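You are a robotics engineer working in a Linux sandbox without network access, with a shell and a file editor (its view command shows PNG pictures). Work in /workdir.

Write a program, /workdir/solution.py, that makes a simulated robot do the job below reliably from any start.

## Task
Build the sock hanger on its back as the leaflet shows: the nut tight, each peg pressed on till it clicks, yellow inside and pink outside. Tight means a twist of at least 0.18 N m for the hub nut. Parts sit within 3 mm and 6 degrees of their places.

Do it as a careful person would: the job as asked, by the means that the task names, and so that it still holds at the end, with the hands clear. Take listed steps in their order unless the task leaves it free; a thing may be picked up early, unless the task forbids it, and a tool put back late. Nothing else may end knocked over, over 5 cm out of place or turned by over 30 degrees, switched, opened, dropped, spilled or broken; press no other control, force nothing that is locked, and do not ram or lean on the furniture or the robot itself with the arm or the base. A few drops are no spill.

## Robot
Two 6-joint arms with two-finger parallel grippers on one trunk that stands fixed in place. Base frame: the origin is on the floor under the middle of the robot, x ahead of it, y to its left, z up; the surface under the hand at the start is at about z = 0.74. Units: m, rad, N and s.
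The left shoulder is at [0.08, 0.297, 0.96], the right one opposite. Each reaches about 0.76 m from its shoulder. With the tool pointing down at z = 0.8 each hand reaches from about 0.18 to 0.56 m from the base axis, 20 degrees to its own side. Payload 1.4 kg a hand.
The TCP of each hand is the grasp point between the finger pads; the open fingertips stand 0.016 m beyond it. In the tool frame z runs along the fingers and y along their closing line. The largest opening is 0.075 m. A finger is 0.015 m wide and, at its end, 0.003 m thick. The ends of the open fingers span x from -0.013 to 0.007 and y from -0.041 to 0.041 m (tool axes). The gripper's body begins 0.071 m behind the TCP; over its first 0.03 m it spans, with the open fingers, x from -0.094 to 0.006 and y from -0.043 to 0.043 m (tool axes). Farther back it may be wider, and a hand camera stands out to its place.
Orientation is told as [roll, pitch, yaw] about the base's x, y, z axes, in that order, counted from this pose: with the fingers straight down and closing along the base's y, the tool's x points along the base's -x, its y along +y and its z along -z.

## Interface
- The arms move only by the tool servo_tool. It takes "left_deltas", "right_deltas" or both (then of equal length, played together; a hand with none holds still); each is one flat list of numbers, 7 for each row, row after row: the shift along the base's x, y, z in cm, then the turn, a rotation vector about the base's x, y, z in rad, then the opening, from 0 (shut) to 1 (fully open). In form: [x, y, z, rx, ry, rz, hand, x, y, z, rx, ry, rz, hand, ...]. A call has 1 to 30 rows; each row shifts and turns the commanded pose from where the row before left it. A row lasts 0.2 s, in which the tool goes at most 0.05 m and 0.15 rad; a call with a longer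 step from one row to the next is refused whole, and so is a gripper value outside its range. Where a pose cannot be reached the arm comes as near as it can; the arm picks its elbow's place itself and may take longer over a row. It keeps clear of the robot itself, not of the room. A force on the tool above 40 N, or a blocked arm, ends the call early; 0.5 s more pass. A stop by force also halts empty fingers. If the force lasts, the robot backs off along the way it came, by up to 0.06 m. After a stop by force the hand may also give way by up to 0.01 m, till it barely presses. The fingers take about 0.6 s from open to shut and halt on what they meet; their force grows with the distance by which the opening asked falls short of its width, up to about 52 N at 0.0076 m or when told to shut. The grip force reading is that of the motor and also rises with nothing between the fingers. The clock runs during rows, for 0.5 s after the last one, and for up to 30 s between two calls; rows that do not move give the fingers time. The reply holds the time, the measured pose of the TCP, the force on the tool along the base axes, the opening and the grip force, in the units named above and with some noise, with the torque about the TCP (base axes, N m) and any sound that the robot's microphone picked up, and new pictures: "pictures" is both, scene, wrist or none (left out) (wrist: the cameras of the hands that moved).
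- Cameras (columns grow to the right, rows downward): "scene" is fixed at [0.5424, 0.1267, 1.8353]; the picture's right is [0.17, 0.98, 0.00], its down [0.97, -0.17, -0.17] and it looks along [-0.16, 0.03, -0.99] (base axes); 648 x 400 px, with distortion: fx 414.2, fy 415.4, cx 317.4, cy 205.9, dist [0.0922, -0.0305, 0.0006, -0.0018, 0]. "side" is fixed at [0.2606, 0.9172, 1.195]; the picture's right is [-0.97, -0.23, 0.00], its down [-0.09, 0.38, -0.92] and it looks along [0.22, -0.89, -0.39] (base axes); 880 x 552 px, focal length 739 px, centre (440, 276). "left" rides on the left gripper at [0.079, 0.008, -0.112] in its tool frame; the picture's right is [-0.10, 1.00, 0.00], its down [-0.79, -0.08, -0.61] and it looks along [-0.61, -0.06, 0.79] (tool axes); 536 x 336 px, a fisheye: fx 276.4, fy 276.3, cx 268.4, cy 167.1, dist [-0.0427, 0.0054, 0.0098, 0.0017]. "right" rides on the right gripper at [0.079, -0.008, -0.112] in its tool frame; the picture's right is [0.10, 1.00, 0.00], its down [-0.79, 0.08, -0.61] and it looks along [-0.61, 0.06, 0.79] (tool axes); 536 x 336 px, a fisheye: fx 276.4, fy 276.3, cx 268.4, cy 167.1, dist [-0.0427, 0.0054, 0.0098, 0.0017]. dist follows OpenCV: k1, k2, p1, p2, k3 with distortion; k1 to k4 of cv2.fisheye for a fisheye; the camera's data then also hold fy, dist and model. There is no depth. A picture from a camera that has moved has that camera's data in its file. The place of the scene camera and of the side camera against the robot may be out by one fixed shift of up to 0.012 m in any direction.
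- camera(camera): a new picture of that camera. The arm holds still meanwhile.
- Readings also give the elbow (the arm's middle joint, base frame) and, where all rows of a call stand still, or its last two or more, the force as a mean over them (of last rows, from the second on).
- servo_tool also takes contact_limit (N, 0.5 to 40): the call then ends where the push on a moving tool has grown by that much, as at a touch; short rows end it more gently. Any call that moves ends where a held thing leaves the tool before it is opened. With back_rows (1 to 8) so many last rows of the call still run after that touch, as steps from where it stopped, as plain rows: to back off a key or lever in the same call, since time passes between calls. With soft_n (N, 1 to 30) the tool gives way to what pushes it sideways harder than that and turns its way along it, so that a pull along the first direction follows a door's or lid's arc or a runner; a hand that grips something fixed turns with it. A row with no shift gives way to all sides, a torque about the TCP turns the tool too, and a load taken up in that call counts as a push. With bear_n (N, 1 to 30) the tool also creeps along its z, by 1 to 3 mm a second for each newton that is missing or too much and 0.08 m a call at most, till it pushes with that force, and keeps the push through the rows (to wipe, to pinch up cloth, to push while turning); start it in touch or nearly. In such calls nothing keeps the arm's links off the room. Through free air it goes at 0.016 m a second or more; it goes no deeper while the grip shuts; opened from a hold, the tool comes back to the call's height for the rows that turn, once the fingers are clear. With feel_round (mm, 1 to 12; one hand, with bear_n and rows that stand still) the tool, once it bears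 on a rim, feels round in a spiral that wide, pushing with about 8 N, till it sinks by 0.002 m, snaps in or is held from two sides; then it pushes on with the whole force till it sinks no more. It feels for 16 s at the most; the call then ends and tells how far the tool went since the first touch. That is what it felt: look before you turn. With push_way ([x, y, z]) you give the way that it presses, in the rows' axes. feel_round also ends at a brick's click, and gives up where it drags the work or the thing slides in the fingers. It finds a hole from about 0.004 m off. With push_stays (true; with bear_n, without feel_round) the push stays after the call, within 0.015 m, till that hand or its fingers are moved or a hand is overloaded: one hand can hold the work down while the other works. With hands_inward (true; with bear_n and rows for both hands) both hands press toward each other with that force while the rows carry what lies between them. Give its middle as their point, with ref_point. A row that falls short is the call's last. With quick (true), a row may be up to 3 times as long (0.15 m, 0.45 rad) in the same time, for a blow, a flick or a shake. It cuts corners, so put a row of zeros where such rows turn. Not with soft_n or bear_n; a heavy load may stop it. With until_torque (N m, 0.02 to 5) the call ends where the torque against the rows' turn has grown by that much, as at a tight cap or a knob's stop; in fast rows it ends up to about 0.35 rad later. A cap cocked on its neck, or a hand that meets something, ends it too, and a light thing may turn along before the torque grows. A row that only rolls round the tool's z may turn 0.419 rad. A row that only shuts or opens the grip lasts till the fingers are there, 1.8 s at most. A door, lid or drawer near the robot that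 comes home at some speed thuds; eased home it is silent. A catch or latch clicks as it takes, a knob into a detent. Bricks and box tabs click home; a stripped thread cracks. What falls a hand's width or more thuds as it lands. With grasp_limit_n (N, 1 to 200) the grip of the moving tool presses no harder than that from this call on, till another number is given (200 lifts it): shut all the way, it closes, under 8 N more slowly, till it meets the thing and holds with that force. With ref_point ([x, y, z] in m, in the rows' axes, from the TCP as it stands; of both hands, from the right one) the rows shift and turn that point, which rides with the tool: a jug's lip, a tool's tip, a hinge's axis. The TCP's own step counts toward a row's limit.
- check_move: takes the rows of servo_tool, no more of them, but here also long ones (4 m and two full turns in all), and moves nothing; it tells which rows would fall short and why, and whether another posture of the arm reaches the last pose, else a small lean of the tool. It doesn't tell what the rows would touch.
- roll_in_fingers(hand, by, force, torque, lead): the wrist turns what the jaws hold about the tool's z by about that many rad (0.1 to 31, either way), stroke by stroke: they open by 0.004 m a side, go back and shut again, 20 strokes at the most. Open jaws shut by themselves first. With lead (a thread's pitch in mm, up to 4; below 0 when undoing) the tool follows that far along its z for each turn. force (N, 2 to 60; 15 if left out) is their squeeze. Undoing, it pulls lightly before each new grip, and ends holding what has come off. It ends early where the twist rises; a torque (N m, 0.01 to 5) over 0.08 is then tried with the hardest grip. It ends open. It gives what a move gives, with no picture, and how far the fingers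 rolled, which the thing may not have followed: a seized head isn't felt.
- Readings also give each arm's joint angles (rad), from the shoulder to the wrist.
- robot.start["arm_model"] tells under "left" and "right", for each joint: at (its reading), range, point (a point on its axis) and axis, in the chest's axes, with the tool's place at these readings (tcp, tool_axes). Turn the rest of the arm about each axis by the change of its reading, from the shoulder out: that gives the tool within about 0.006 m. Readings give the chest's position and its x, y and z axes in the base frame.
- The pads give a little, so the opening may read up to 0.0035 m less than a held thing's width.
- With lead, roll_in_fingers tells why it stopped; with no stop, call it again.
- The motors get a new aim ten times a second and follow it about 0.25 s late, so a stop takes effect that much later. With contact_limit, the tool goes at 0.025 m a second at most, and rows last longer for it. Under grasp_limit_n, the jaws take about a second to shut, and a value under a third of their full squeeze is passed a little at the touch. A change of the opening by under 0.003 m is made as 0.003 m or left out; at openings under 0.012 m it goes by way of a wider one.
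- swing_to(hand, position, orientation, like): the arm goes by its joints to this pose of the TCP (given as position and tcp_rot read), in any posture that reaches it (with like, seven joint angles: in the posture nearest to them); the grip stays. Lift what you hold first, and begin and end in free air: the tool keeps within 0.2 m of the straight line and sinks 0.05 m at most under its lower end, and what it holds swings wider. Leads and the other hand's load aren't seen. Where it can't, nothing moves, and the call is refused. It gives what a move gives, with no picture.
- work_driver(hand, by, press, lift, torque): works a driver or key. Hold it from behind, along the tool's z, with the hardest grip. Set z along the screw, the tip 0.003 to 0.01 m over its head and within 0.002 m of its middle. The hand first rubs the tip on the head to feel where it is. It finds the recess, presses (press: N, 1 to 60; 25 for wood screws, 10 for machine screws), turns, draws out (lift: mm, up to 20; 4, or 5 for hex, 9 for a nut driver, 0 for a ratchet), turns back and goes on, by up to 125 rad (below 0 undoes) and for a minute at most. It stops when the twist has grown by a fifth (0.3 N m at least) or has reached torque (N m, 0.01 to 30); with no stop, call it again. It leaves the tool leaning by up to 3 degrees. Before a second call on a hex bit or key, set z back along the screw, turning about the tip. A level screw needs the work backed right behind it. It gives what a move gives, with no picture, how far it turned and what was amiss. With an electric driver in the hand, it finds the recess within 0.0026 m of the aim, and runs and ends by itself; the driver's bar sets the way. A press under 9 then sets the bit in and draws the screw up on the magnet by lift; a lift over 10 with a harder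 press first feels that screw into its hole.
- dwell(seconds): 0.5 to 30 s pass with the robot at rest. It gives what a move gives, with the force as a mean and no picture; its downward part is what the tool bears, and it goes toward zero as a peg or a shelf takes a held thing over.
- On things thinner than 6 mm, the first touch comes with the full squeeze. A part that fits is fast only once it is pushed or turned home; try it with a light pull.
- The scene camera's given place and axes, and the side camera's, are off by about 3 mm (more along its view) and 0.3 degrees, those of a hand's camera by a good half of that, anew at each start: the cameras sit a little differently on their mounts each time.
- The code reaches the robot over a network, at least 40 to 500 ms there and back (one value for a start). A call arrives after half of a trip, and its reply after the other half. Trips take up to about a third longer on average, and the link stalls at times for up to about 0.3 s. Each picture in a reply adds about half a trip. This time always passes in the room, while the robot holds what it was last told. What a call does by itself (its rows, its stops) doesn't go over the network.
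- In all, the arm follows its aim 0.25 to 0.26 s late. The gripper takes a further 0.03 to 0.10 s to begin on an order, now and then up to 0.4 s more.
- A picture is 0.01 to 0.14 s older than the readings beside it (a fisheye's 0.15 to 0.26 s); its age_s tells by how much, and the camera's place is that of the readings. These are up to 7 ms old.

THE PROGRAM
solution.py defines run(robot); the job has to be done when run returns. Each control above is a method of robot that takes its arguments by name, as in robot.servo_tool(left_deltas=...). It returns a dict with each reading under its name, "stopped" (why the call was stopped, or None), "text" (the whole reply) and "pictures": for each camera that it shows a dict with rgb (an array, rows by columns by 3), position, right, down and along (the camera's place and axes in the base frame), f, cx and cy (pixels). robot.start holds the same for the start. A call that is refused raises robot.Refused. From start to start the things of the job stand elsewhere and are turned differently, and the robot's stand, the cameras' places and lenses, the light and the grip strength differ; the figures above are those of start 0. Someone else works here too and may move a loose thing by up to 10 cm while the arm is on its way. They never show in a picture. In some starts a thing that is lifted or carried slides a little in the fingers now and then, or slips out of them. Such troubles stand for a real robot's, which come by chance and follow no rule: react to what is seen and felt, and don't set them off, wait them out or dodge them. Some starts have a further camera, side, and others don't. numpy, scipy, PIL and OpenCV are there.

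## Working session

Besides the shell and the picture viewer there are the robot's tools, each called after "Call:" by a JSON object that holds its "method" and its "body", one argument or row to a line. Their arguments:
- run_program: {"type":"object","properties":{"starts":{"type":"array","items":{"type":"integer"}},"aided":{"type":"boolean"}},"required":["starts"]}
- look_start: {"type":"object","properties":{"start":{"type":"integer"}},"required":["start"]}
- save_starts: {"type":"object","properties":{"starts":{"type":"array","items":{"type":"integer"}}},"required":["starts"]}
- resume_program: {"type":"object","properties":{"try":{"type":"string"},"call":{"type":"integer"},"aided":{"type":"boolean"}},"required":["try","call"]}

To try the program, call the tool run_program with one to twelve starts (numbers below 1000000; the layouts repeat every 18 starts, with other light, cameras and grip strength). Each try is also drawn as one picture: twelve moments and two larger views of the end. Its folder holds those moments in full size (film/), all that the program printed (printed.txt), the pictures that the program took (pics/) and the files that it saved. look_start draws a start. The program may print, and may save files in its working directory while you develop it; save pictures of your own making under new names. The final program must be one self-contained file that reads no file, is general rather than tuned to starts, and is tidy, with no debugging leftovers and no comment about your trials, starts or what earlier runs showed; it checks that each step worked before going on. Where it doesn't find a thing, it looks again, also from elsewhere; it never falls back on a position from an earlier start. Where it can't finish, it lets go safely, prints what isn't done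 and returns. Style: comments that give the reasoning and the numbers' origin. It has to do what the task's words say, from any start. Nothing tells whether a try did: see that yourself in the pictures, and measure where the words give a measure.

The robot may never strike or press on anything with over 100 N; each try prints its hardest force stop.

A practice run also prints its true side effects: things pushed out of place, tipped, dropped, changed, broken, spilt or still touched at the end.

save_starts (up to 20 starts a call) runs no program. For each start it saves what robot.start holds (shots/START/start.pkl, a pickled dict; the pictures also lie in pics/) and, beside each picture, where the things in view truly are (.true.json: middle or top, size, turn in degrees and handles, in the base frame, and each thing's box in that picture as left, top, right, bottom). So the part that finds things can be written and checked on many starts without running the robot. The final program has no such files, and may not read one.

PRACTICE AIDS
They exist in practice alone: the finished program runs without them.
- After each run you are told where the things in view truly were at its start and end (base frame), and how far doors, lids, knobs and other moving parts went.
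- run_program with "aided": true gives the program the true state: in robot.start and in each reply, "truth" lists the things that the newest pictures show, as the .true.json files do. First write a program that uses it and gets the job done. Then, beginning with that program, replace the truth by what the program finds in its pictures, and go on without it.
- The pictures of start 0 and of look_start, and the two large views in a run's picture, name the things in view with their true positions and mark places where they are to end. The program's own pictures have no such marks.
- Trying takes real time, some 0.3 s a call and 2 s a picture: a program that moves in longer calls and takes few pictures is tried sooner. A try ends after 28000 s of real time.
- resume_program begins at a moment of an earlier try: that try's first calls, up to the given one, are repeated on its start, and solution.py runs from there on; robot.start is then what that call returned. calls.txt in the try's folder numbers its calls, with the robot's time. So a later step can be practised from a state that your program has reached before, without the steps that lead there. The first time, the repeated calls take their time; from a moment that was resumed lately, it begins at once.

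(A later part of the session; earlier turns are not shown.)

```bash
cd /workdir; cat src/h_job.py
```

```text
# ----------------------------------------------------------------------------------- the job

# Where each kind of part ends up on the hub, and how far above that it begins to engage.
ON_HUB = dict(
    arm=turn(Z, np.array(ARM_SLOTS) * DEG) @ pose(PIN_CIRCLE * MM * X),
    hook=pose([PIN_CIRCLE * MM * X]),
    disc=pose([HEAD_TOP * MM * Z]),
    nut=pose([(HEAD_TOP + 13) * MM * Z]))
ON_ARM = {colour: pose(np.array([x, 0, BAR_TOP]) * MM) for colour, x in STUDS.items()}
ENTRY = dict(arm=10.2 * MM, hook=10.2 * MM, disc=21.9 * MM, nut=8.9 * MM, peg=7.9 * MM)

# The room that the hanger takes up in the hub's frame, whichever way its hook points.
QUARTERS = turn(Z, np.arange(4) * np.pi / 2)
HANGER = np.vstack([SPARSE_SKINS['hub'], *carry(ON_HUB['arm'], SPARSE_SKINS['arm']),
                    *carry(QUARTERS @ ON_HUB['hook'], SPARSE_SKINS['hook'])])


class Mounting:
    """Bringing the hole of a held part onto its pin, bolt or stud."""
    GIVE = 0.15 * MM  # per newton: the arm bends by that much more than its joints tell
    TOUCH = 6         # N; well over the joints' friction, and too little to turn a part in the grip
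    # A pin finds its hole from about 1 mm off. These are the aims of one try after another, in mm
    # along the line of sight, where a picture says the least, and across it.
    AIMS = [(0, 0)] * 3 + [(1.2, 0), (-1.2, 0), (0, 1.2), (0, -1.2), (2.2, 0), (-2.2, 0)]
    # Under a touch a peg sinks by 2 mm, a nut by 3.5 mm and the others all the way. From half of
    # that on, the pin is in the hole.
    SUNK = dict(peg=1 * MM, nut=1.8 * MM, arm=5 * MM, hook=5 * MM, disc=5 * MM)

    def __init__(self, job, part, carrier, seat):
        self.job, self.part, self.carrier, self.seat = job, part, carrier, seat
        self.hand, self.entry, self.clicked = part.carrier, ENTRY[part.kind], False

    def tool(self, gap):
        """The tool's pose with the hole that far above the pin's top."""
        return raised(self.carrier.where() @ self.seat, self.entry + gap) @ inverse(self.part.T)

    def depth(self):
        """How far the hole is below the pin's top while the hand presses."""
        height = (inverse(self.carrier.where() @ self.seat) @ self.part.where())[2, 3]
        return self.entry - height - self.GIVE * max(0, self.hand.force[2])

    def sight(self):
        """The way from the camera to the hole, in the tool's axes."""
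        return unit(self.part.T[:3, 3] - Hand.CAMERA)

    def approach(self):
        job, hand, above = self.job, self.hand, self.tool(0.035)
        # The fingers hide what is right below them, so the first look is from farther back.
        ahead = carry(inverse(above), self.carrier.where()[:3, 3])[0]
        back = pose(-unit(above[:3, 0] * [1, 1, 0]) * np.clip(0.01 - ahead, 0, 0.07)) @ above
        back = raised(back, np.arange(0, 0.12, 0.01))
        job.go(hand, back[Relief(job.world).clear(back, job.bulk(hand), 0.015).argmax()])
        job.look_at_load(self.part)
        job.go(hand, self.tool(0.035))
        self.look_closely()

    def look_closely(self):
        self.job.settle(self.hand, self.tool(8 * MM), 2.5 * MM, self.part.T[:3, 3])
        fits = self.job.look_at_load(self.part)
        if not any(fits[part].fair for part in self.job.world.hanger() if part in fits):
            raise Mishap('the hanger is not clearly seen')

    def touch(self, along, across):
        """Lowers the hole onto the pin, or that many mm off it. Returns how deep it gets."""
        ahead = unit(self.hand.T[:3, :3] @ self.sight() * [1, 1, 0])
        T = pose((along * ahead + across * np.cross(Z, ahead)) * MM) @ self.tool(3.5 * MM)
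        self.job.settle(self.hand, T, np.array([0.6, 0.6, 2]) * MM, self.part.T[:3, 3], tries=8)
        self.press(self.TOUCH)
        return self.depth()

    def press(self, force, rest=10):
        self.job.world.jolt(1, 1)
        reply = self.job.press(self.hand, force, rest)
        self.clicked |= any(sound in reply.get('heard', '') for sound in ('snap', 'click'))

    def rest_on_pin(self):
        """Takes in that the part rests on the pin's top.

        A picture leaves open how far along the line of sight the hole is; the height settles that.
        """
        at, sight = self.part.where()[:3, 3], np.r_[self.sight(), 0, 0, 0]
        self.part.loosen(np.outer(sight, sight) * max(1.5 * MM, abs(self.depth())) ** 2)
        G = (self.part.jacobian(at) - self.carrier.jacobian(at))[2:3]
        information = np.array([[(0.3 * MM) ** -2]])
        self.job.world.state.correct(G, information, information @ [self.depth()])

    def draw_back(self):
        """Lifts the part off and looks again, since each touch may shift the light hanger."""
        rise = max(0, self.depth()) + 8 * MM
        self.job.settle(self.hand, raised(self.hand.T, rise), 4 * MM, pace=0.005)
        self.look_closely()

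    def click_on(self):
        """A peg takes about 15 N; from 27 N on it slides in the fingers."""
        for force in (19, 26):
            if not self.clicked:
                self.press(force, 12)
                self.part.loosen(spread([0.5, 0.1, 1.5], [0.2, 1, 0.2]), np.zeros(3))
        return self.clicked

    def engage(self):
        """Tries till the pin is in the hole, and a peg has clicked."""
        self.approach()
        # So slight a sinking can be told only after a touch beside the hole has given the height.
        kind = self.part.kind
        gauged = kind not in ('nut', 'peg')
        for k, (along, across) in enumerate(self.AIMS):
            depth = self.touch(along, across if gauged else 4.5 * (-1) ** k)
            if self.clicked:
                return
            if gauged and depth > self.SUNK[kind]:
                if kind != 'peg' or (depth < 4.5 * MM and self.click_on()):
                    return
            elif -0.01 < depth < 4.5 * MM:  # else it has met something other than the pin's top
                self.rest_on_pin()
                gauged = True
            self.draw_back()
        raise Mishap(f'the {self.part} does not go on')


class Screwing:
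    """Running the nut down its bolt and tightening it, half a turn at a stroke."""
    # The wrist's friction adds up to 0.1 N m to the reading, so twice the 0.18 N m is asked for.
    # The nut slips in the fingers at about 0.55 N m, before its thread is harmed.
    TORQUE = 0.37
    # Pressed on the mat with 20 N, the hub stands still, and the other hand needn't hold it.
    PUSH = dict(bear_n=20, push_way=[0, 0, -1])
    STEP = 20 * DEG     # between the headings of the nut's grips
    TRAVEL = 5.6 * MM   # from where the thread begins to the seat, at 1 mm a turn

    def __init__(self, job, nut):
        """Picks the hand and the grip from which the wrist can turn far and freely."""
        self.job, self.nut, grips = job, nut, GRIPS['nut']
        relief, options = Relief(job.world, nut), []
        for hand in job.hands:
            costs = relief.grip_costs(hand, grips, self.centre()).reshape(len(grips.LEANS), -1)
            for steps in range(3, 11):
                worst = np.max([np.roll(costs, k, 1) for k in range(steps + 1)], 0)
                worst += 3 * np.abs(grips.LEANS[:, None]) + 25 / steps
                options.append((worst.min(), hand, grips.T[worst.argmin()], steps * self.STEP))
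        cost, self.hand, self.grip, self.angle = min(options, key=lambda option: option[0])
        if not np.isfinite(cost):
            raise Mishap('no hand can turn the nut')

    def centre(self):
        return pose(self.nut.where()[:3, 3])

    def run_down(self):
        """Turns till two strokes running end on the twist, the second of them almost at once."""
        stopped = False
        for _ in range(int(60 / self.angle)):
            angle = self.stroke()
            if stopped and angle is not None and angle < 0.7:
                return
            stopped = angle is not None
        raise Mishap('the nut does not get tight')

    def ease(self):
        """Undoes it by half a turn, which frees the parts below it."""
        for _ in range(int(np.ceil(3.3 / self.angle))):
            self.stroke(undo=True)

    def stroke(self, undo=False):
        """Grips, turns and lets go. Returns how far it got if the twist stopped it, else None."""
        job, hand, nut = self.job, self.hand, self.nut
        grip = turn(Z, -self.angle * undo) @ self.grip
        hand.opening = 0.055
        job.go(hand, raised(self.centre() @ grip, 0.018))
        if not job.look(hand)[nut].good:
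            raise Mishap('the nut is not clearly seen')
        job.settle(hand, self.centre() @ grip, MM)
        job.shut_on(hand, nut, GRIPS['nut'].width[0])
        hand.play([], 4, **self.PUSH)
        before, angle = hand.T, -self.angle if undo else self.angle  # clockwise from above
        reply = hand.play(hand.steps_round(nut.middle(), -angle),
                          until_torque=1 if undo else self.TORQUE, **self.PUSH)
        angle = angle / 2 - wrap(heading(hand.T @ inverse(before)) + angle / 2)
        job.world.jolt(2, 2)
        nut.T[2, 3] = max(nut.T[2, 3] - angle / (2 * np.pi) * MM, nut.seat[2, 3])
        nut.loosen(spread([0, 0, 0.5], 0))
        job.let_go(hand, height=0.01)
        return angle if 'torque' in (reply['stopped'] or '') else None


class Job(Worker):
    """The leaflet's steps."""
    PATIENCE = 20  # moves without one more part on the hanger; a mishap counts twice
    SEATED = spread([0.3, 0.3, 0.1], [0.1, 0.1, 1.5])
    # Arms and hook have 3 degrees of play in their slots, and stay as the nut clamps them. That
    # is enough to put an outer peg or the hook's bow, this far from the pin, over 3 mm off.
    LEVERS = dict(arm=STUDS['pink'] * MM, hook=BOW * MM)

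    def __init__(self, robot):
        super().__init__(robot)
        self.hub, self.station = self.world.hub, None
        self.tight = False
        self.corrections = 0  # how often the nut was eased to set the bars straight

    def loose(self, kind=None, colour=None):
        return [part for part in self.world.known() if part.carrier is None
                and kind in (None, part.kind) and colour in (None, part.colour)]

    def mounted(self, kind):
        return [part for part in self.world.hanger() if part.kind == kind]

    def choose_station(self):
        """The place for the hub at which the hands best reach the nut and the studs.

        The arms lie diagonally, so that the mat is under each stud when its peg is pressed on.
        """
        x, y = (a.ravel() for a in np.meshgrid((-0.018, 0, 0.018), np.arange(-0.12, 0.121, 0.02)))
        places = self.world.mat.T @ pose(np.c_[x, y, 0 * x])
        stations = places[:, None] @ QUARTERS

        def costs(part, targets):
            grips, targets = GRIPS[part.kind], targets[..., None, :, :] @ SPINS[part.kind]
            return np.min([(reach_cost(hand, part.where() @ grips.T) + grips.cost + grips.unfit
                            + reach_cost(hand, targets[..., None, :, :] @ grips.T)).min((-1, -2))
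                           for hand in self.hands], 0)

        total, outline = np.zeros(len(places)), cKDTree(HANGER[:, :2])
        for k, T in enumerate(places):
            turning = T @ ON_HUB['nut'] @ SPINS['nut'] @ pose(0.02 * Z, DOWN)
            total[k] = 3 * min(13, *(np.sort(reach_cost(hand, turning))[3] for hand in self.hands))
            for colour, stud in ON_ARM.items():  # for a stud out of reach the hanger is turned
                table = np.array([costs(peg, T @ ON_HUB['arm'] @ stud)
                                  for peg in self.loose('peg', colour)]).clip(0, 2.5)
                total[k] += 0.5 * table[linear_sum_assignment(table)].sum()
        for part in self.loose():
            points = carry(inverse(places) @ part.where(), SPARSE_SKINS[part.kind][::3])
            gap = outline.query(points[..., :2])[0].min(1)
            if part.kind == 'peg':  # it stays on its holder pin till its turn comes
                total += 50 * ramp(gap, 0.05, 0.015) ** 2
            elif part is not self.hub:
                total += 0.7 * (gap < 0.015)
        total = (total[:, None] + costs(self.hub, stations).clip(0, 5)
                 + costs(self.loose('hook')[0], stations @ ON_HUB['hook']).clip(0, 4))
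        self.station = stations.reshape(-1, 4, 4)[total.argmin()]

    def kept_free(self):
        """Points all over the hanger's place, and over the hanger if it is elsewhere."""
        places = [self.station] + [self.hub.where()] * (len(self.world.hanger()) > 1)
        return np.vstack(carry(np.array(places), HANGER))

    def gaps(self, part, T):
        """How far each other loose part is from this one at that pose, seen from above."""
        outline = cKDTree(carry(T, SPARSE_SKINS[part.kind])[:, :2])
        return {other: outline.query(carry(other.where(), SPARSE_SKINS[other.kind])[:, :2])[0].min()
                for other in self.loose() if other not in (part, self.hub)}

    def in_the_way(self, part, target):
        """The loose parts that lie where this one, or the fingers round it, are to go.

        Pegs, and parts that can't be moved, are left as long as they aren't touched.
        """
        return [other for other, gap in self.gaps(part, target).items()
                if gap < (0.005 if other.kind == 'peg' or other.stuck else 0.016)]

    def hindrance(self, part):
        """A loose part that keeps the fingers from this one, alone or with others; or None."""
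        def cost(*gone):
            relief = Relief(self.world, part, *gone)
            return min(relief.pick_costs(hand, part).min() for hand in self.hands)

        if cost() > DETOUR + 2:  # the fingers would pass something by less than 2 mm
            gaps = self.gaps(part, part.where())
            nearest = sorted((other for other in gaps if not other.stuck), key=gaps.get)[:4]
            return next((gone[0] for count in (1, 2, 3) for gone in combinations(nearest, count)
                         if cost(*gone) < DETOUR), None)

    def way_aside(self, part, target, keep_off, tight):
        """The plan for laying a part down elsewhere; if a target is given, handy for that."""
        relief, grips = Relief(self.world, part), GRIPS[part.kind]
        spots = relief.free_spots(part.kind, keep_off, tight=tight)
        middles = carry(spots, part.solid.middle)
        costs = 2 * np.linalg.norm(middles - part.middle(), axis=1)
        costs += 8 * self.world.off_mat(middles).clip(0)  # what slips near the table's edge is lost
        if target is not None:
            costs += np.min([(relief.grip_costs(hand, grips, spots) + grips.cost
                              + relief.mount_costs(hand, part.kind, target)).min(1)
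                             for hand in self.hands], 0)
        if part.kind == 'arm' and tilt(part.T) > 1:
            # An arm on its side is held by top and bottom, and the gripper can't lie flat on the
            # table. So it is set on an edge, from which it drops upright if under 37 degrees.
            spots = spots @ turn(X, np.sign(part.T[2, 1]) * 30 * DEG)
            spots = raised(self.world.set_down(part.solid, spots), 6 * MM)
        plan = Plan(relief, part, spots, costs)
        if not np.isfinite(plan.cost) or (tilt(part.T) > 1 and self.world.may_lean(part, part.T)):
            # That can't be done in one grip, so it is first laid flat where a second can do it.
            stops = relief.free_spots(part.kind, keep_off, rest_of(part.kind, part.T), tight)
            onward = [(relief.grip_costs(hand, grips, spots).T + costs).min(1, initial=np.inf)
                      + relief.grip_costs(hand, grips, stops) + grips.cost for hand in self.hands]
            plan = Plan(relief, part, stops, np.min(onward, (0, 2)))
        return plan

    def move_aside(self, part, target=None, clear_of=None):
        """Lays a part down outside the hanger's place and, if one is given, clear of another."""
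        keep_off = self.kept_free()
        if clear_of:
            keep_off = np.vstack([keep_off, carry(clear_of.where(), SKINS[clear_of.kind])])
        for tight in (False, True):
            plan = self.way_aside(part, target, keep_off, tight)
            if np.isfinite(plan.cost):
                return self.put_down(plan.target) if self.take(plan) else None
        part.clearest, part.stuck = 0, part.stuck + 1  # it may lie otherwise than it seems
        raise Mishap(f'the {part} is out of reach')

    def fetch(self, part, target):
        """One move toward having the part in a hand that can take it to the target.

        Returns the plan once it is held; before that the way is cleared, or the part is laid
        down where it can be taken in a better grip.
        """
        moving = (self.in_the_way(part, target) + [part])[0]
        self.inspect(moving)
        if moving.T is None or self.world.missing():
            return None
        if hindrance := self.hindrance(moving):
            return self.move_aside(hindrance, clear_of=moving)
        if moving is not part:
            return self.move_aside(moving)
        plan = Plan(Relief(self.world, part), part, target @ SPINS[part.kind],
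                    grip_costs=GRIPS[part.kind].unfit)
        # How high a leaning part lies isn't known well enough to bring its hole over a pin.
        if plan.cost >= DETOUR or self.world.may_lean(part, part.T):
            return self.move_aside(part, target)
        return plan if self.take(plan) else None

    def place_hub(self):
        if len(self.world.hanger()) > 1:
            return True
        if self.station is None:
            self.choose_station()
            self.world.pins = np.array([peg.T[:3, 3] for peg in self.loose('peg')])
        miss = twist_between(self.hub.where(), self.station, self.hub.middle())
        if np.linalg.norm(miss[:2]) < 6 * MM and abs(miss[5]) < 3 * DEG:
            return True
        if self.fetch(self.hub, self.station):
            self.put_down(self.station)
        return False

    def free_seats(self, kind, colour):
        """Each free place for such a part, as (carrier, pose on it)."""
        parts = self.world.known()
        seats = ([(arm, ON_ARM[colour]) for arm in parts if arm.kind == 'arm'] if kind == 'peg'
                 else [(self.hub, T) for T in ON_HUB[kind]])
        return [(carrier, T) for carrier, T in seats if not any(
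            part.carrier is carrier and np.allclose(part.seat[:3, 3], T[:3, 3]) for part in parts)]

    def share_out(self, kind, colour):
        """Pairs loose parts with free seats at the least cost: (cost, part, carrier, seat)."""
        parts, seats = self.loose(kind, colour), self.free_seats(kind, colour)
        relief = Relief(self.world)
        picks = np.array([[own.pick_costs(hand, part) for hand in self.hands]
                          for part, own in ((part, Relief(self.world, part)) for part in parts)])
        mounts = np.array([[relief.mount_costs(hand, kind, carrier.where() @ seat)
                            for hand in self.hands] for carrier, seat in seats])
        table = np.minimum((picks[:, None] + mounts).min((2, 3)),
                           DETOUR * np.where(np.isfinite(mounts).any((1, 2)), 1, 2))
        return [(table[i, j], parts[i], *seats[j]) for i, j in zip(*linear_sum_assignment(table))]

    def turn_hanger(self, colour):
        """Turns the hanger by its nut if that brings studs into reach. Returns whether it does."""
        here, stations, costs = self.hub.T, self.station @ QUARTERS, []
        for self.hub.T in (*stations, here):
            costs.append(sum(pair[0] for pair in self.share_out('peg', colour)))
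        gains, nut = costs[-1] - np.array(costs[:-1]), self.mounted('nut')[0]
        plan = Plan(Relief(self.world, nut), nut, stations @ nut.T,
                    np.where(gains > 2, -gains, np.inf))
        if np.isfinite(plan.cost) and self.take(plan):
            self.put_down(plan.target)
        return np.isfinite(plan.cost)

    def mount_next(self, kind, colour):
        """One move toward having all such parts on, the easiest first. Returns whether they are."""
        if not self.free_seats(kind, colour):
            return True
        cost, part, carrier, seat = min(self.share_out(kind, colour), key=lambda pair: (
            pair[1].stuck, len(self.in_the_way(pair[1], pair[2].where() @ pair[3])), pair[0]))
        if kind == 'peg' and cost >= DETOUR and self.turn_hanger(colour):
            return False
        plan = self.fetch(part, carrier.where() @ seat)
        if plan:
            self.mount(part, carrier, seat @ SPINS[kind][plan.index])
        return False

    def mount(self, part, carrier, seat):
        hand, mounting = part.carrier, Mounting(self, part, carrier, seat)
        mounting.engage()
        if part.kind == 'nut':  # a first turn makes the thread catch before the nut is let go
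            hand.play(hand.steps_round(part.middle(), -0.8), 1, bear_n=10, push_way=[0, 0, -1])
            self.tight = False
        elif part.kind != 'peg':
            mounting.press(mounting.TOUCH)
        part.seat = seat
        part.put(raised(seat, Screwing.TRAVEL * (part.kind == 'nut')), self.SEATED, carrier)
        self.let_go(hand)
        self.confirm(part, self.look_back(hand))

    def confirm(self, part, fits):
        """Makes sure that a part shows in its place, in that picture or else from another side."""
        for yaw in (0.6, -0.6, 0, None):
            if part in fits and fits[part].good:
                return
            if yaw is not None:
                self.world.jolt(3, 3)
                fits = self.look_at(part.middle(), 0.25, yaw=yaw)
        self.world.forget(part)
        raise Mishap(f'the {part} has not stayed on')

    def offsets(self):
        """For each arm and the hook, how far it has swung aside from the middle of its slot."""
        return {bar: heading(inverse(bar.seat) @ bar.T) * lever
                for kind, lever in self.LEVERS.items() for bar in self.mounted(kind)}

    def straighten(self, bar):
        """Closes the fingers round a bar's proper place, so loosely that they only swing it."""
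        grips, relief = FAR_GRIPS[bar.kind], Relief(self.world, bar)
        costs = np.array([relief.grip_costs(hand, grips, bar.where()) + grips.cost
                          for hand in self.hands])
        if not np.isfinite(costs.min()):
            return
        k, number = np.unravel_index(costs.argmin(), costs.shape)
        hand, grip = self.hands[k], grips.T[number]
        self.open_wide(hand)
        self.go(hand, self.above(bar.where() @ grip, 0.03))
        self.look(hand)
        # The fingers stop 1 mm short on each side, so they aim that much past the place.
        T = self.hub.where() @ bar.seat @ pose(-MM * np.sign(self.offsets()[bar]) * Y) @ grip
        self.set_fingers(hand, grips.width[number] + 0.028)
        self.settle(hand, raised(T, 0.018), 2 * MM)
        self.settle(hand, T, 1.2 * MM)
        self.set_fingers(hand, grips.width[number] + 2 * MM)
        self.let_go(hand)
        bar.T = bar.T @ turn(Z, heading(inverse(bar.T) @ bar.seat) / 2)  # it may not have followed
        bar.loosen(spread(0, [0, 0, 2.5]), bar.T[:3, 3])
        self.world.jolt(1.5, 1.5)
        self.look_back(hand)

    def tighten(self):
        """One go at having the nut tight with the bars straight. Returns whether it is."""
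        if self.tight:
            return True
        nut = self.mounted('nut')[0]
        screwing = Screwing(self, nut)
        screwing.run_down()
        for yaw in (0.5, -0.5):
            self.look_at(self.hub.middle(), 0.26, yaw=yaw)
        if nut.T[2, 3] > nut.seat[2, 3] + 2.5 * MM:
            screwing.ease()
            raise Mishap('the nut is stuck above its seat')
        offsets = self.offsets()
        self.tight = max(map(abs, offsets.values())) < 2.8 * MM or self.corrections == 3
        if not self.tight:
            self.corrections += 1
            screwing.ease()
            for bar in offsets:
                if abs(offsets[bar] + self.offsets()[bar]) / 2 > 1.8 * MM:
                    self.straighten(bar)
        return False

    def look_over(self):
        """Makes sure that all pegs are still on; the other parts are clamped by the nut."""
        fits = self.look_at(self.hub.middle(), 0.3)
        for peg in self.mounted('peg'):
            self.confirm(peg, fits)
        return True

    def retire(self):
        """Frees the hand that is at work, putting down what it holds, and draws it up."""
        hand = self.active
        if hand is None:
            return
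        part, rise = self.held(hand), np.clip(0.89 - hand.T[2, 3], 0, 0.04)
        if part is None and hand.opening == 0:
            return self.let_go(hand, rise)
        self.settle(hand, raised(hand.T, rise), 0.01)
        if part is None:
            return
        relief, target = Relief(self.world), self.plan.origin
        if part is self.plan.part:  # the hanger goes back where it was
            spots = relief.free_spots(part.kind, self.kept_free(), rest_of(part.kind, target))
            costs = relief.grip_costs(hand, GRIPS[part.kind], spots)[:, self.plan.number]
            costs += 4 * np.linalg.norm(carry(spots, part.solid.middle) - part.middle(), axis=1)
            if np.isfinite(costs).any():
                target = spots[costs.argmin()]
        self.put_down(target)

    def build(self):
        """Always works on the leaflet's first unfinished step. Returns the steps left undone."""
        steps = [('lay the hub on the mat', self.place_hub),
                 ('put in the four arms', lambda: self.mount_next('arm', 'white')),
                 ('put in the hook', lambda: self.mount_next('hook', 'teal')),
                 ('put on the clamp disc', lambda: self.mount_next('disc', 'white')),
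                 ('put on the nut', lambda: self.mount_next('nut', 'red')),
                 ('tighten the nut', self.tighten),
                 ('press on the yellow pegs', lambda: self.mount_next('peg', 'yellow')),
                 ('press on the pink pegs', lambda: self.mount_next('peg', 'pink')),
                 ('look the hanger over', self.look_over)]
        done, progress, patience, upset = 0, 0, self.PATIENCE, False
        while done < len(steps) and patience > 0:
            try:
                if upset:
                    self.retire()
                    if len(self.world.hanger()) > 1:
                        self.look_at(self.hub.middle(), 0.3)
                upset = False
                if not self.world.surveyed:
                    self.survey()
                self.find_missing()
                for done, (_, step) in enumerate(steps):
                    if not step():
                        break
                else:
                    done = len(steps)
            except (Mishap, self.robot.Refused) as mishap:
                print(f'Trying again, since {mishap}.')
                upset, patience = True, patience - 1
                if self.plan:
                    self.plan.spoil()
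            patience -= 1
            if len(self.world.hanger()) > progress:
                progress, patience = len(self.world.hanger()), self.PATIENCE
        return [name for name, _ in steps[done:]]

    def leave(self):
        """Lets go of everything and takes the hands clear."""
        for action in (self.retire, self.park):
            try:
                action()
            except (Mishap, self.robot.Refused) as mishap:
                print(f'While leaving, {mishap}.')


def run(robot):
    job = Job(robot)
    try:
        undone = job.build()
    finally:
        job.leave()
    print('Not done: ' + '; '.join(undone) + '.' if undone else 'The sock hanger is built.')
```

```bash
cd /workdir; cat src/c_vision.py src/e_world.py
```

```text
# ------------------------------------------------------------------------------------ vision

def colour_maps(rgb):
    """For each colour that matters, how surely each pixel has it (0 to 1).

    The ratios of red and blue to green hardly change with shade or exposure, till red is
    overexposed: then yellow, pink and red fade toward white, and their bounds have to follow.
    """
    light = np.log(cv2.GaussianBlur(rgb.astype(np.float32), (0, 0), 0.7) + 6)
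    u, v, top = light[..., 0] - light[..., 1], light[..., 2] - light[..., 1], light.max(2)
    lit, glare = ramp(top, np.log(26), np.log(40)), ramp(light[..., 0], np.log(200), np.log(235))
    purple, green = v / np.maximum(u, 0.1), ramp(u + 0.2 * v, -0.07, -0.13)
    maps = dict(
        teal=ramp(u, -0.28, -0.5) * ramp(v, 0.3, 0.15) * ramp(v - u, 0.2, 0.4) * lit,
        yellow=(ramp(v * (1 + 0.7 * glare), -0.6, -0.9) * ramp(u + 0.15 * glare, 0, 0.1)
                * ramp(u, 0.7, 0.55) * lit),
        pink=ramp(u * (1 + glare), 0.25, 0.45) * ramp(purple, 0.04, 0.15) * lit,
        red=(ramp(u * (1 + 3.5 * glare), 0.6, 0.9) * ramp(purple + 0.1 * glare, 0.16, 0.06)
             * ramp(v, -0.45, -0.3) * lit),
        white=((1 - green) * ramp(u * (1 + 0.8 * glare), 0.3, 0.2) * ramp(v, -0.4, -0.28)
               * ramp(v, 0.25, 0.12) * ramp(top, np.log(60), np.log(95))),
        blue=ramp(v, 0.1, 0.25) * ramp(u, 0.2, 0.05) * ramp(u + v, -0.3, -0.1),
        green=green * ramp(v, -0.05, -0.12) * ramp(v, -0.7, -0.55) * ramp(v - u, 0.3, 0.15))
    maps['ground'] = np.maximum(maps['blue'], maps['green'])
    return {name: values.astype(np.float32) for name, values in maps.items()}


def look_up(image, pixels):
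    """The image's values between pixels; cv2.remap takes only maps of modest width."""
    flat = pixels.reshape(-1, 2).astype(np.float32)
    padded = np.pad(flat, ((0, 1024 - len(flat) % 1024), (0, 0))).reshape(-1, 1024, 2)
    values = cv2.remap(image, padded, None, cv2.INTER_LINEAR, borderMode=cv2.BORDER_REPLICATE)
    return values.reshape(-1, *image.shape[2:])[:len(flat)].reshape(
        *pixels.shape[:-1], *image.shape[2:])


class View:
    """A picture with its lens and, in T, the best guess at its camera's pose."""

    def __init__(self, picture):
        self.rgb = picture['rgb'].astype(np.float32)
        self.colours = colour_maps(self.rgb)
        self.size = np.array(self.rgb.shape[1::-1])
        self.pixels = np.dstack(np.meshgrid(*map(np.arange, self.size)))
        self.f = np.array([picture['f'], picture.get('fy', picture['f'])])
        self.centre = np.array([picture['cx'], picture['cy']])
        self.dist = picture.get('dist', np.zeros(5))
        self.fisheye = picture.get('model') == 'fisheye'
        axes = np.c_[picture['right'], picture['down'], picture['along']]
        self.T = self.given = pose(picture['position'], rot(rotvec(axes)))

    def _lens(self, flat):
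        """Where the lens puts a ray; rays are told by their angle for a fisheye, else by slope."""
        k, r2 = self.dist, (flat ** 2).sum(-1, keepdims=True)
        if self.fisheye:
            return flat * (1 + r2 * (k[0] + r2 * (k[1] + r2 * (k[2] + r2 * k[3]))))
        skew = np.array([k[3], k[2]])
        radial = 1 + r2 * (k[0] + r2 * (k[1] + r2 * k[4]))
        return flat * (radial + 2 * (flat @ skew)[..., None]) + r2 * skew

    def project(self, points):
        p = (points - self.T[:3, 3]) @ self.T[:3, :3]
        r = np.linalg.norm(p[..., :2], axis=-1, keepdims=True) + 1e-12
        scale = np.arctan2(r, p[..., 2:]) / r if self.fisheye else 1 / p[..., 2:]
        return self._lens(p[..., :2] * scale) * self.f + self.centre

    def at_height(self, pixels, z):
        """Where the pixels' rays come down to a height; rays that don't are taken far away."""
        flat = wanted = (pixels - self.centre) / self.f
        for _ in range(8):
            flat = flat + 0.8 * (wanted - self._lens(flat))
        r = np.linalg.norm(flat, axis=-1, keepdims=True) + 1e-12
        angle = r if self.fisheye else np.arctan(r)
        rays = np.concatenate([flat / r * np.sin(angle), np.cos(angle)], -1) @ self.T[:3, :3].T
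        return self.T[:3, 3] + rays * (z - self.T[2, 3]) / np.minimum(rays[..., 2:], -1e-3)

    def shows(self, pixels):
        inside = ((pixels > 4) & (pixels < self.size - 5)).all(-1)
        if self.fisheye:  # its corners are dark
            inside &= np.linalg.norm(pixels - self.centre, axis=-1) < 0.52 * self.size[0]
        return inside

    def distance(self, points):
        return np.linalg.norm(points - self.T[:3, 3], axis=-1)

    def blobs(self, colour, where):
        mask = np.uint8(where & (self.colours[colour] > 0.5))
        count, labels = cv2.connectedComponents(
            cv2.morphologyEx(mask, cv2.MORPH_OPEN, np.ones((3, 3))))
        return [labels == k for k in range(1, count)]

    def silhouette(self, solid, T, mask=None, corner=(0, 0)):
        mask = np.zeros(self.size[::-1], np.uint8) if mask is None else mask
        pixels = (self.project(carry(T, solid.corners)) - corner) * 8
        for piece in np.split(pixels, np.cumsum([len(p) for p in solid.pieces[:-1]])):
            cv2.fillConvexPoly(mask, cv2.convexHull(np.int32(piece)), 1, shift=3)
        return mask


class Edges:
    """The points of a solid's edges that a view should show, and how they move with the solid."""

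    def __init__(self, view, solid, T, blockers):
        eye = carry(inverse(T), view.T[:3, 3])
        sight = unit(eye - solid.points)
        f1, f2 = (solid.n1 * sight).sum(1), (solid.n2 * sight).sum(1)
        contour = ((f1 > 0) != (f2 > 0)) & solid.convex
        k = np.flatnonzero(contour | (solid.sharp & (f1 > 0.1) & (f2 > 0.1)))
        bulge = unit(solid.n1[k] + solid.n2[k])
        out = unit(np.cross(solid.along[k], sight[k]))
        out *= np.where((out * bulge).sum(1) < 0, -1, 1)[:, None]
        starts = solid.points[k] + 0.2 * MM * bulge + 0.3 * MM * sight[k]
        seen = ~solid.blocks(starts, eye)
        k, out, starts = k[seen], out[seen], carry(T, starts[seen])
        # On the outline the part's colour ends; other edges have the part on both sides.
        outline = contour[k] & ~solid.blocks(solid.points[k] + MM * out - 0.2 * sight[k], eye)
        points, out = carry(T, solid.points[k]), out @ T[:3, :3].T
        sunk = (points[:, 2] < MAT_TOP + CLOTH) & (solid is not SOLIDS['mat'])
        pixels = view.project(points)
        seen = view.shows(pixels)
        for other, at in blockers:
            back = inverse(at)
            seen[seen] = ~other.blocks(carry(back, starts[seen]), carry(back, view.T[:3, 3]))
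        self.whole = outline.sum()
        points, out, along = points[seen], out[seen], solid.along[k[seen]] @ T[:3, :3].T
        self.pixels, self.outline, self.sunk = pixels[seen], outline[seen], sunk[seen]
        self.along = unit(view.project(points + 0.1 * MM * along) - self.pixels)
        moved = (view.project(points + 0.1 * MM * out) - self.pixels) / (0.1 * MM)
        moved -= self.along * (moved * self.along).sum(1, keepdims=True)
        self.out = unit(moved)
        gain = out * np.linalg.norm(moved, axis=1, keepdims=True)
        self.jacobian = np.c_[gain, np.cross(points - carry(T, solid.middle), gain)]
        # A bar's few end points say as much as the many along its sides.
        self.rarity = 1 / (4 + ((self.out @ self.out[self.outline].T) ** 2).sum(1))

    def across(self, offsets, part=slice(None)):
        return self.pixels[part, None] + offsets[..., None] * self.out[part, None]

    def find(self, view, colour, reach):
        """For each point, how many pixels farther out the picture has an edge, and how clear."""
        steps = np.arange(-reach - 2, reach + 2.01, 0.5)
        lines = self.across(steps)
        rgb = sum(look_up(view.rgb, lines + k * self.along[:, None]) for k in (-0.8, 0, 0.8)) / 3
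        slope, ends = np.zeros((2, *rgb.shape[:2]))
        slope[:, 2:-2] = np.linalg.norm(rgb[:, 4:] - rgb[:, :-4], axis=2) / 2
        own = look_up(view.colours[colour], lines)
        ends[:, 4:-4] = own[:, :-8] * (1 - own[:, 8:])
        peak = (slope >= np.roll(slope, 1, 1)) & (slope > np.roll(slope, -1, 1))
        merit = np.sqrt(slope) * peak * np.where(self.outline[:, None], 0.25 + ends, 1)
        merit *= np.exp(-0.8 * (steps / reach) ** 2) * (np.abs(steps) <= reach)
        rows, best = np.arange(len(merit)), np.clip(merit.argmax(1), 3, len(steps) - 4)
        a, b, c = (slope[rows, best + k] for k in (-1, 0, 1))
        found = steps[best] + np.clip(0.25 * (a - c) / np.minimum(a - 2 * b + c, -1e-6), -1, 1)
        # Blur makes the brighter side look up to half a pixel wider than it is.
        inner, outer = (rgb[rows, best + k] @ [0.3, 0.59, 0.11] for k in (-3, 3))
        found -= 0.5 * (inner - outer) / (inner + outer + 1)
        clear = ramp(b, 3, 14) * (merit[rows, best] > 0)
        return found, clear * np.where(self.outline, 0.3 + 0.7 * ends[rows, best], 0.8)


def scattered(rounds, count, size):
    """Trial steps for a random search: from none to long, each in only some of the directions."""
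    random, shape = np.random.default_rng(0), (rounds, count, size)
    lengths = np.linspace(0, 1.5, count)[:, None]
    return random.normal(size=shape) * (random.random(shape) < 0.6) * lengths


class Fit:
    """A solid's pose fitted to one view, starting from a guess with the given covariance.

    T            the pose found
    seen         the share of the outline that lies in view
    support      the share of that outline which the picture bears out: good, fair or less
    score        edges borne out less edges missed, to choose between look-alike poses
    flawed       whether the solid stands out over bare ground or shows no hole where it has one
    information  and pull: what the picture says about the twist from the guess, for the filter
    """
    LEAST_POINTS = 12
    NOISE = 0.8  # pixels
    SWELL = 0.4  # pixels
    TRIALS = scattered(3, 500, 6)

    def __init__(self, view, solid, colour, guess, covariance, blockers):
        self.T, self.seen, self.support, self.score = guess, 0, 0, -np.inf
        self.good = self.fair = self.flawed = False
        self.information, self.pull = np.zeros((6, 6)), np.zeros(6)
        middle, twist = carry(guess, solid.middle), np.zeros(6)
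        edges = Edges(view, solid, guess, blockers)
        if edges.outline.sum() < self.LEAST_POINTS:
            return
        doubt = np.sqrt(np.average((edges.jacobian @ covariance * edges.jacobian).sum(1),
                                   weights=edges.rarity))
        if doubt > 2:
            twist = self._rough(view.colours[colour], edges, covariance, doubt)
        for reach in [r for r in (14, 8, 5) if r < 2 * doubt] + [3, 2]:
            edges = Edges(view, solid, twisted(guess, twist, middle), blockers)
            if edges.outline.sum() < self.LEAST_POINTS:
                return
            found, clear = edges.find(view, colour, reach)
            J, outline, step, misses = edges.jacobian, edges.outline, np.zeros(6), found
            for _ in range(4):  # least squares, heeding ever less the points that disagree
                weight = clear * np.where(edges.sunk, 0.1, 1) / self.NOISE ** 2
                weight /= 1 + (misses / (reach / 3)) ** 2
                # The whole outline may look too wide or too narrow, which says nothing of distance.
                share = weight * outline / (weight @ outline + self.SWELL ** -2)
                heeded = weight[:, None] * (J - np.outer(outline, share @ J))
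                self.information = J.T @ heeded
                self.pull = self.information @ twist + found @ heeded
                step = covariance @ np.linalg.solve(
                    np.eye(6) + self.information @ covariance, self.pull) - twist
                misses = found - J @ step
                misses -= outline * np.clip(share @ misses, -1, 1)
            twist = twist + step
        slack = np.where(edges.sunk, 2.5, 1)
        match = clear * np.exp(-0.5 * (misses / slack) ** 2)
        self.T = twisted(guess, twist, middle)
        self.seen = edges.outline.sum() / edges.whole
        say = np.sqrt(edges.rarity)
        say /= say[edges.outline].mean()
        # Where the part lies in deep shade, no edge is to be expected.
        inside = edges.across(np.array([-1.5]))[:, 0]
        lit = 0.3 + ramp(look_up(view.rgb, inside).max(1), 30, 70)
        self.support = np.average(match, weights=say * lit * edges.outline)
        self.good, self.fair = self.support > 0.42, self.support > 0.34
        self.edges, self.twist = edges, twist
        bare = look_up(view.colours['ground'], inside) * (1 - clear) * (edges.outline & ~edges.sunk)
        hole = self._hole_contrast(view, solid)
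        self.flawed = np.average(bare, weights=say * edges.outline) > 0.1 or hole < -0.3
        self.score = (say * (match - 0.25 - bare))[~edges.sunk].sum() + 60 * hole
        self.score *= 1 if self.T[2, 2] > 0.6 else 0.8  # most parts lie the right way up

    def _hole_contrast(self, view, solid):
        """How much darker the hole is than the face round it: from -0.5 (no hole) to 0.5."""
        for centre, radius, facing in solid.holes:
            if facing @ unit(carry(inverse(self.T), view.T[:3, 3]) - centre) > 0.55:
                rings = centre + np.array([0.45, 1.55])[:, None, None] * ring(radius, 0, 12)
                pixels = view.project(carry(self.T, rings))
                if view.shows(pixels).all():
                    hole, face = np.median(look_up(view.rgb, pixels).max(2), axis=1)
                    return ramp(hole / (face + 1), 0.95, 0.6) - 0.5
        return 0

    def _rough(self, own, edges, covariance, doubt):
        """Of many likely twists, the one whose outline best parts the colour from the rest."""
        values, vectors = np.linalg.eigh(covariance)
        scale = np.sqrt(np.maximum(values, 0))[:, None] * vectors.T
        shares = np.cumsum(edges.rarity * edges.outline)
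        some = np.searchsorted(shares, np.linspace(0.005, 0.995, 80) * shares[-1])
        best = np.zeros(6)
        for trials, gap in zip(self.TRIALS, 1.5 + doubt / np.array([5, 7, 12])):
            shifts = edges.jacobian[some] @ ((best + trials) @ scale).T
            blurred = cv2.GaussianBlur(own, (0, 0), gap / 2)
            contrast = (look_up(blurred, edges.across(shifts - gap, some))
                        - look_up(blurred, edges.across(shifts + gap, some)))
            merit = contrast.mean(0) - 0.005 * ((best + trials) ** 2).sum(1)
            best = best + trials[merit.argmax()]
        return best @ scale


# ------------------------------------------------------------------- finding and following parts

KIT = {('hub', 'teal'): 1, ('arm', 'white'): 4, ('hook', 'teal'): 1, ('disc', 'white'): 1,
       ('nut', 'red'): 1, ('peg', 'yellow'): 4, ('peg', 'pink'): 4}

# The ways in which a part can lie, the right way up first, each with the headings that look
< truncated lines 268-423 >
...ts) < 2:
            return False
        pixels = np.argwhere(labels == 1 + stats[1:, cv2.CC_STAT_AREA].argmax())[:, ::-1]
        centre, size, angle = cv2.minAreaRect(np.float32(view.at_height(pixels, MAT_TOP)[:, :2]))
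        missing = np.abs(2 * MAT_HALF - np.sort(size)) / 2 / MM  # part of it may be out of view
        if missing.max() > 100:
            return False
        angle = wrap(2 * (angle + 90 * (size[0] > size[1])) * DEG) / 2
        self.mat.put(pose([*centre, MAT_TOP]) @ turn(Z, angle),
                     spread([*(missing + 4), 0], [0, 0, 0.5]))
        return True

    def note_bare_ground(self, view):
        pixels = view.project(GRID)
        bare = view.shows(pixels) & (look_up(view.colours['ground'], pixels) > 0.7)
        # The leaflet's drawings have specks of the same colours.
        self.bare |= cv2.morphologyEx(np.uint8(bare), cv2.MORPH_OPEN, np.ones((9, 9))) > 0

    def on_table(self):
        """The cells with some bare ground near them."""
        return cv2.blur(np.float32(self.bare), (31, 31)) > 0.6

    def align(self, view, hand):
        """Sets a hand's camera right on the mat's outline, which can't be mistaken.

        Returns False if the outline is elsewhere, as when the arm has not yet come to rest.
        """
        view.T, before = hand.camera(view), self.state.P
        for _ in range(2):  # the second time from close by, where the model is linear
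            self.state.P = before
            fit = self._fit(view, hand, self.mat)
            if fit.support > 0.3:
                self._learn(view, hand, self.mat, fit)
        return fit.seen < 0.25 or fit.support > 0.2

    def see(self, view, hand):
        """Takes in an aligned picture from a hand's camera. Returns the known parts' fits to it."""
        self._regain(view, hand)
        fits = self._follow(view, hand)
        self._discover(view, hand, fits)
        self.note_bare_ground(view)
        return fits

    @staticmethod
    def _gripper(hand):
        return [(solid, hand.T @ pose([0, side * hand.width / 2, 0]))
                for side, solid in FINGERS.items()] + [(PALM, hand.T)]

    def blockers(self, view, hand, T, part):
        """The solids that may hide some of a part at that pose."""
        found = self._gripper(hand)
        if part.kind == 'peg' and part.carrier is hand:
            found.append((SHADE, T))
        sight = carry(T, part.solid.middle) - view.T[:3, 3]
        for other in self.known():
            aside = np.linalg.norm(np.cross(other.middle() - view.T[:3, 3], unit(sight)))
            if other is not part and aside < other.solid.radius + part.solid.radius:
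                found.append((other.solid, other.where()))
        return found

    def _relative(self, view, hand, part):
        at = part.middle()
        return part.jacobian(at) - hand.jacobian(at, view)

    def _model_error(self, view, part):
        """No single picture is believed more closely than to half a pixel."""
        if part is self.mat:
            return self.MAT_ERROR
        sight, axes = part.middle() - view.T[:3, 3], twist_axes(part.where()[:3, :3])
        blur = 0.5 * np.linalg.norm(sight) / view.f[0]
        error = axes @ np.diag(np.r_[blur, blur, blur, blur / part.solid.levers] ** 2) @ axes.T
        if part.holder():  # off the ground only its size tells how far away it is
            error[:3, :3] += np.outer(sight, sight) * (blur / part.solid.levers.min()) ** 2
        return error

    def _fit(self, view, hand, part):
        T, covariance = part.where(), self.state.covariance(self._relative(view, hand, part))
        return Fit(view, part.solid, part.colour, T, covariance + self._model_error(view, part),
                   self.blockers(view, hand, T, part))

    def _learn(self, view, hand, part, fit):
        error = self._model_error(view, part) * max(1, 0.7 / max(fit.support, 0.1)) ** 4
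        # Neighbouring edge points err alike, so only about every sixth tells something new.
        soften = np.linalg.inv(6 * np.eye(6) + fit.information @ error)
        self.state.correct(self._relative(view, hand, part),
                           soften @ fit.information, soften @ fit.pull)
        view.T = hand.camera(view)

    def _regain(self, view, hand):
        """Finds the hanger by its colours if it has slid or turned too far for the edge fits."""
        parts, hub = self.hanger(), self.hub
        if len(parts) < 2 or hub.carrier or view.distance(hub.middle()) > self.FARTHEST:
            return
        points = [carry(inverse(hub.T) @ part.where(), TOPS[part.kind]) for part in parts]
        hidden = np.zeros(view.size[::-1], np.uint8)
        for solid, T in self._gripper(hand) + [(part.solid, part.where()) for part in self.known()
                                               if part.carrier is hand]:
            view.silhouette(solid, T, hidden)
        shown = view.shows(view.pixels) & (hidden == 0)
        # White that has no ground near it is the leaflet.
        scale = view.distance(hub.middle()) / view.f[0]
        near_ground = distance_to(view.colours['ground'] > 0.5) * scale < 0.02
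        maps = {colour: cv2.GaussianBlur(
            shown * (near_ground * view.colours[colour] - view.colours['ground']), (0, 0), 2)
            for colour in {part.colour for part in parts}}

        def scores(T):
            return sum(look_up(maps[part.colour], view.project(carry(T, own))).sum(-1)
                       for part, own in zip(parts, points))

        in_view = look_up(np.float32(shown), view.project(carry(hub.T, np.vstack(points))))
        if in_view.mean() < 0.35 or scores(hub.T) > 0.5 * in_view.sum():
            return
        best = hub.T
        for size, trials in zip((25, 25, 10, 4, 1.5), scattered(5, 800, 3)):  # in mm and degrees
            T = best @ pose(size * trials * [MM, MM, 0]) @ turn(Z, size * trials[:, 2] * DEG)
            best = T[scores(T).argmax()]
        if scores(best) > scores(hub.T) + 0.2 * in_view.sum():
            before = hub.T, self.state.P.copy()
            hub.T = best
            self.lay(hub, 0, 0)
            self.jolt(2.5, 2.5)
            fits = [self._fit(view, hand, part) for part in parts]
            votes = [fit.good for fit in fits if fit.seen > 0.4]
            if sum(votes) <= len(votes) / 2:  # the edges have to bear it out
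                hub.T, self.state.P = before

    def _follow(self, view, hand):
        """Fits the known parts, the best seen first."""
        fits = {}

        def merit(part):
            shown = view.shows(view.project(carry(part.where(), TOPS[part.kind]))).mean()
            return shown ** 3 * min(part.solid.radius, 0.04) / view.distance(part.middle()) ** 2

        for part in sorted(self.known(), key=merit, reverse=True):
            distance = view.distance(part.middle())
            if distance > self.FARTHEST:
                continue
            fit = self._fit(view, hand, part)
            if part.carrier is hand:
                fit = self._allow_for_slide(view, hand, part, fit)
            loose = part.carrier is None and not any(other.carrier is part for other in self.parts)
            if loose and fit.seen > 0.7:
                # Look-alike poses are weighed anew when the view is better or the fit is poor.
                if fit.seen / distance > 1.1 * part.clearest or fit.flawed or not fit.good:
                    fit = self._review(view, hand, part, fit)
            fits[part] = fit
            if fit.good:
                self._learn(view, hand, part, fit)
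            elif fit.seen > 0.6 and fit.support < 0.25 and loose:
                self.forget(part)
        return fits

    def _allow_for_slide(self, view, hand, part, fit):
        """Takes a held part to have slid between the pads if that fits the picture better."""
        before = self.state.P.copy()
        down = np.r_[hand.T[2, :3] * [1, 0, 1], 0, 0, 0] * 4 * MM  # its weight draws it this way
        part.loosen(spread([1.5, 0.1, 1.5], [0.2, 6, 0.2]) + np.outer(down, down), np.zeros(3))
        slid = self._fit(view, hand, part)
        if slid.score > max(fit.score, 0) * 1.1 + 6 and slid.twist[2] < 1.5 * MM:  # not upward
            return slid
        self.state.P = before
        return fit

    def _review(self, view, hand, part, fit):
        blob = (view.silhouette(part.solid, fit.T) > 0) & (view.colours[part.colour] > 0.5)
        found = blob.sum() > 30 and self._identify(
            view, hand, [part], blob, self._explained(view, hand, part))
        if found and found[1].score > fit.score + 3:
            # A standing peg looks much like one that lies along the line of sight. Had it truly
            # fallen, other views would miss it altogether, and it would be looked for anew.
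            fallen = part.kind == 'peg' and tilt(found[1].T) > tilt(fit.T) + 1
            if not fallen and difference(part.solid, found[1].T, fit.T) > 2.5 * MM:
                return self._adopt(view, hand, *found)
        if fit.good:
            part.clearest = fit.seen / view.distance(part.middle()) * (0.7 if fit.flawed else 1)
        return fit

    def _explained(self, view, hand, but=None):
        """The pixels that show the gripper, a known part or nothing."""
        mask = np.zeros(view.size[::-1], np.uint8)
        for solid, T in self._gripper(hand):
            view.silhouette(solid, T, mask)
        for part in self.known():
            if part is not but:
                view.silhouette(part.solid, part.where(), mask)
        return (distance_to(mask > 0) < 2.5) | ~view.shows(view.pixels)

    def _discover(self, view, hand, fits):
        """Looks for the parts that are not known, blob by blob, the largest first."""
        def wanted():
            return {part.sort: part for part in self.parts[::-1] if part.T is None
                    and (part.sort in self.missing() or not self.surveyed)}.values()

        if not wanted():
            return
        spots = view.at_height(view.pixels, MAT_TOP)
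        distance = view.distance(spots)
        near = (distance < self.FARTHEST) & (view.T[2, 3] - MAT_TOP > 0.5 * distance)
        near &= spots[..., 0] < 0.74  # no hand gets farther, not even to look more closely
        scale = distance / view.f[0]
        while missing := wanted():
            hidden = self._explained(view, hand)
            # No part is wider than 9 cm; what covers more is the leaflet, the basket or the floor.
            bulky = distance_to((view.colours['ground'] > 0.5) | hidden) * scale > 0.055
            usable = near & ~hidden & (distance_to(bulky) * scale > 0.055)
            blobs = [(colour, blob) for colour in sorted({part.colour for part in missing})
                     for blob in view.blobs(colour, usable) if (scale[blob] ** 2).sum() > 120e-6]
            for colour, blob in sorted(blobs, key=lambda entry: -entry[1].sum()):
                parts = [part for part in missing if part.colour == colour]
                found = self._identify(view, hand, parts, blob, hidden)
                if found:
                    fits[found[0]] = self._adopt(view, hand, *found)
                    self._learn(view, hand, found[0], fits[found[0]])
                    break
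                near &= ~blob
            else:
                return

    def _shapes(self, part, spot):
        """The ways in which the part may lie there, about its middle."""
        shapes = [turn(Z, headings) @ rest for rest, headings in RESTS[part.kind]]
        if part.kind == 'nut' and abs(self.off_mat(spot)) < 0.02:  # it may lean on the mat's edge
            inside = carry(inverse(self.mat.T), spot)[:2]
            k = np.argmax(np.abs(inside) - MAT_HALF)
            edge = np.cross(Z, self.mat.T[:3, k] * np.sign(inside[k]))
            shapes.append(turn(edge, np.array([20, 40]) * DEG))
        return np.vstack(shapes) @ pose(-part.solid.middle)

    def _guesses(self, view, part, blob, hidden):
        """Poses of a part on a blob of its colour, each with how well the outlines agree."""
        solid, centre = part.solid, np.argwhere(blob).mean(0)[::-1]
        spot = view.at_height(centre, MAT_TOP + 8 * MM)
        reach = int(1.3 * solid.radius / view.distance(spot) * view.f[0]) + 6
        x, y, w, h = cv2.boundingRect(np.uint8(blob))
        evidence = np.pad((2 * view.colours[part.colour] - 1) * ~hidden, reach)
        evidence = evidence[y:y + h + 2 * reach, x:x + w + 2 * reach]
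        for shape in self._shapes(part, spot):
            z = carry(self.set_down(solid, pose(spot) @ shape), solid.middle)[2]
            inside = view.silhouette(solid, pose(view.at_height(centre, z)) @ shape,
                                     np.zeros((2 * reach + 1,) * 2, np.uint8), centre - reach)
            around = cv2.dilate(inside, np.ones((9, 9))) - cv2.dilate(inside, np.ones((3, 3)))
            template = np.float32(inside / inside.sum() - around / max(1, around.sum())) / 2
            _, best, _, shift = cv2.minMaxLoc(cv2.matchTemplate(evidence, template, cv2.TM_CCORR))
            T = pose(view.at_height(np.add(shift, (x, y)), z)) @ shape
            yield best, part, self.set_down(solid, T)

    def _identify(self, view, hand, parts, blob, hidden):
        """Which of these parts the blob is, and how it lies: (part, fit) or None."""
        guesses = [guess for part in parts for guess in self._guesses(view, part, blob, hidden)]
        least = max(0.4, max(guess[0] for guess in guesses) - 0.12)
        found = []
        for score, part, T in guesses:
            if score > least:
                doubt = self.doubt(part, T, 3, 5) + spread(1, 0.4)
                if part.kind == 'arm':  # the template says little about where it is lengthwise
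                    doubt[:3, :3] += np.outer(T[:3, 0], T[:3, 0]) * 0.012 ** 2
                blockers = self.blockers(view, hand, T, part)
                fit = Fit(view, part.solid, part.colour, T, doubt, blockers)
                if fit.support > 0.47 and fit.seen > 0.7:
                    # A part has mat or table round it; the basket's rim and the leaflet don't.
                    # Only a very close fit may do with less, as beside the table's rim.
                    around = fit.edges.across(np.array([6.]), fit.edges.outline)
                    ground, unseen = (look_up(np.float32(image), around) > 0.4
                                      for image in (view.colours['ground'], hidden))
                    taken = hidden[view.silhouette(part.solid, fit.T) > 0].mean()
                    ringed = (ground | unseen).mean() > 0.72 or fit.support > 0.68
                    if ground.mean() > 0.52 and ringed and taken < 0.4:
                        found.append((part, fit))
        return max(found, key=lambda entry: entry[1].score, default=None)

    def _adopt(self, view, hand, part, fit):
        part.T = fit.T
        self.lay(part, 4, 5)
        part.clearest = fit.seen / view.distance(part.middle())
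        return self._fit(view, hand, part)
```

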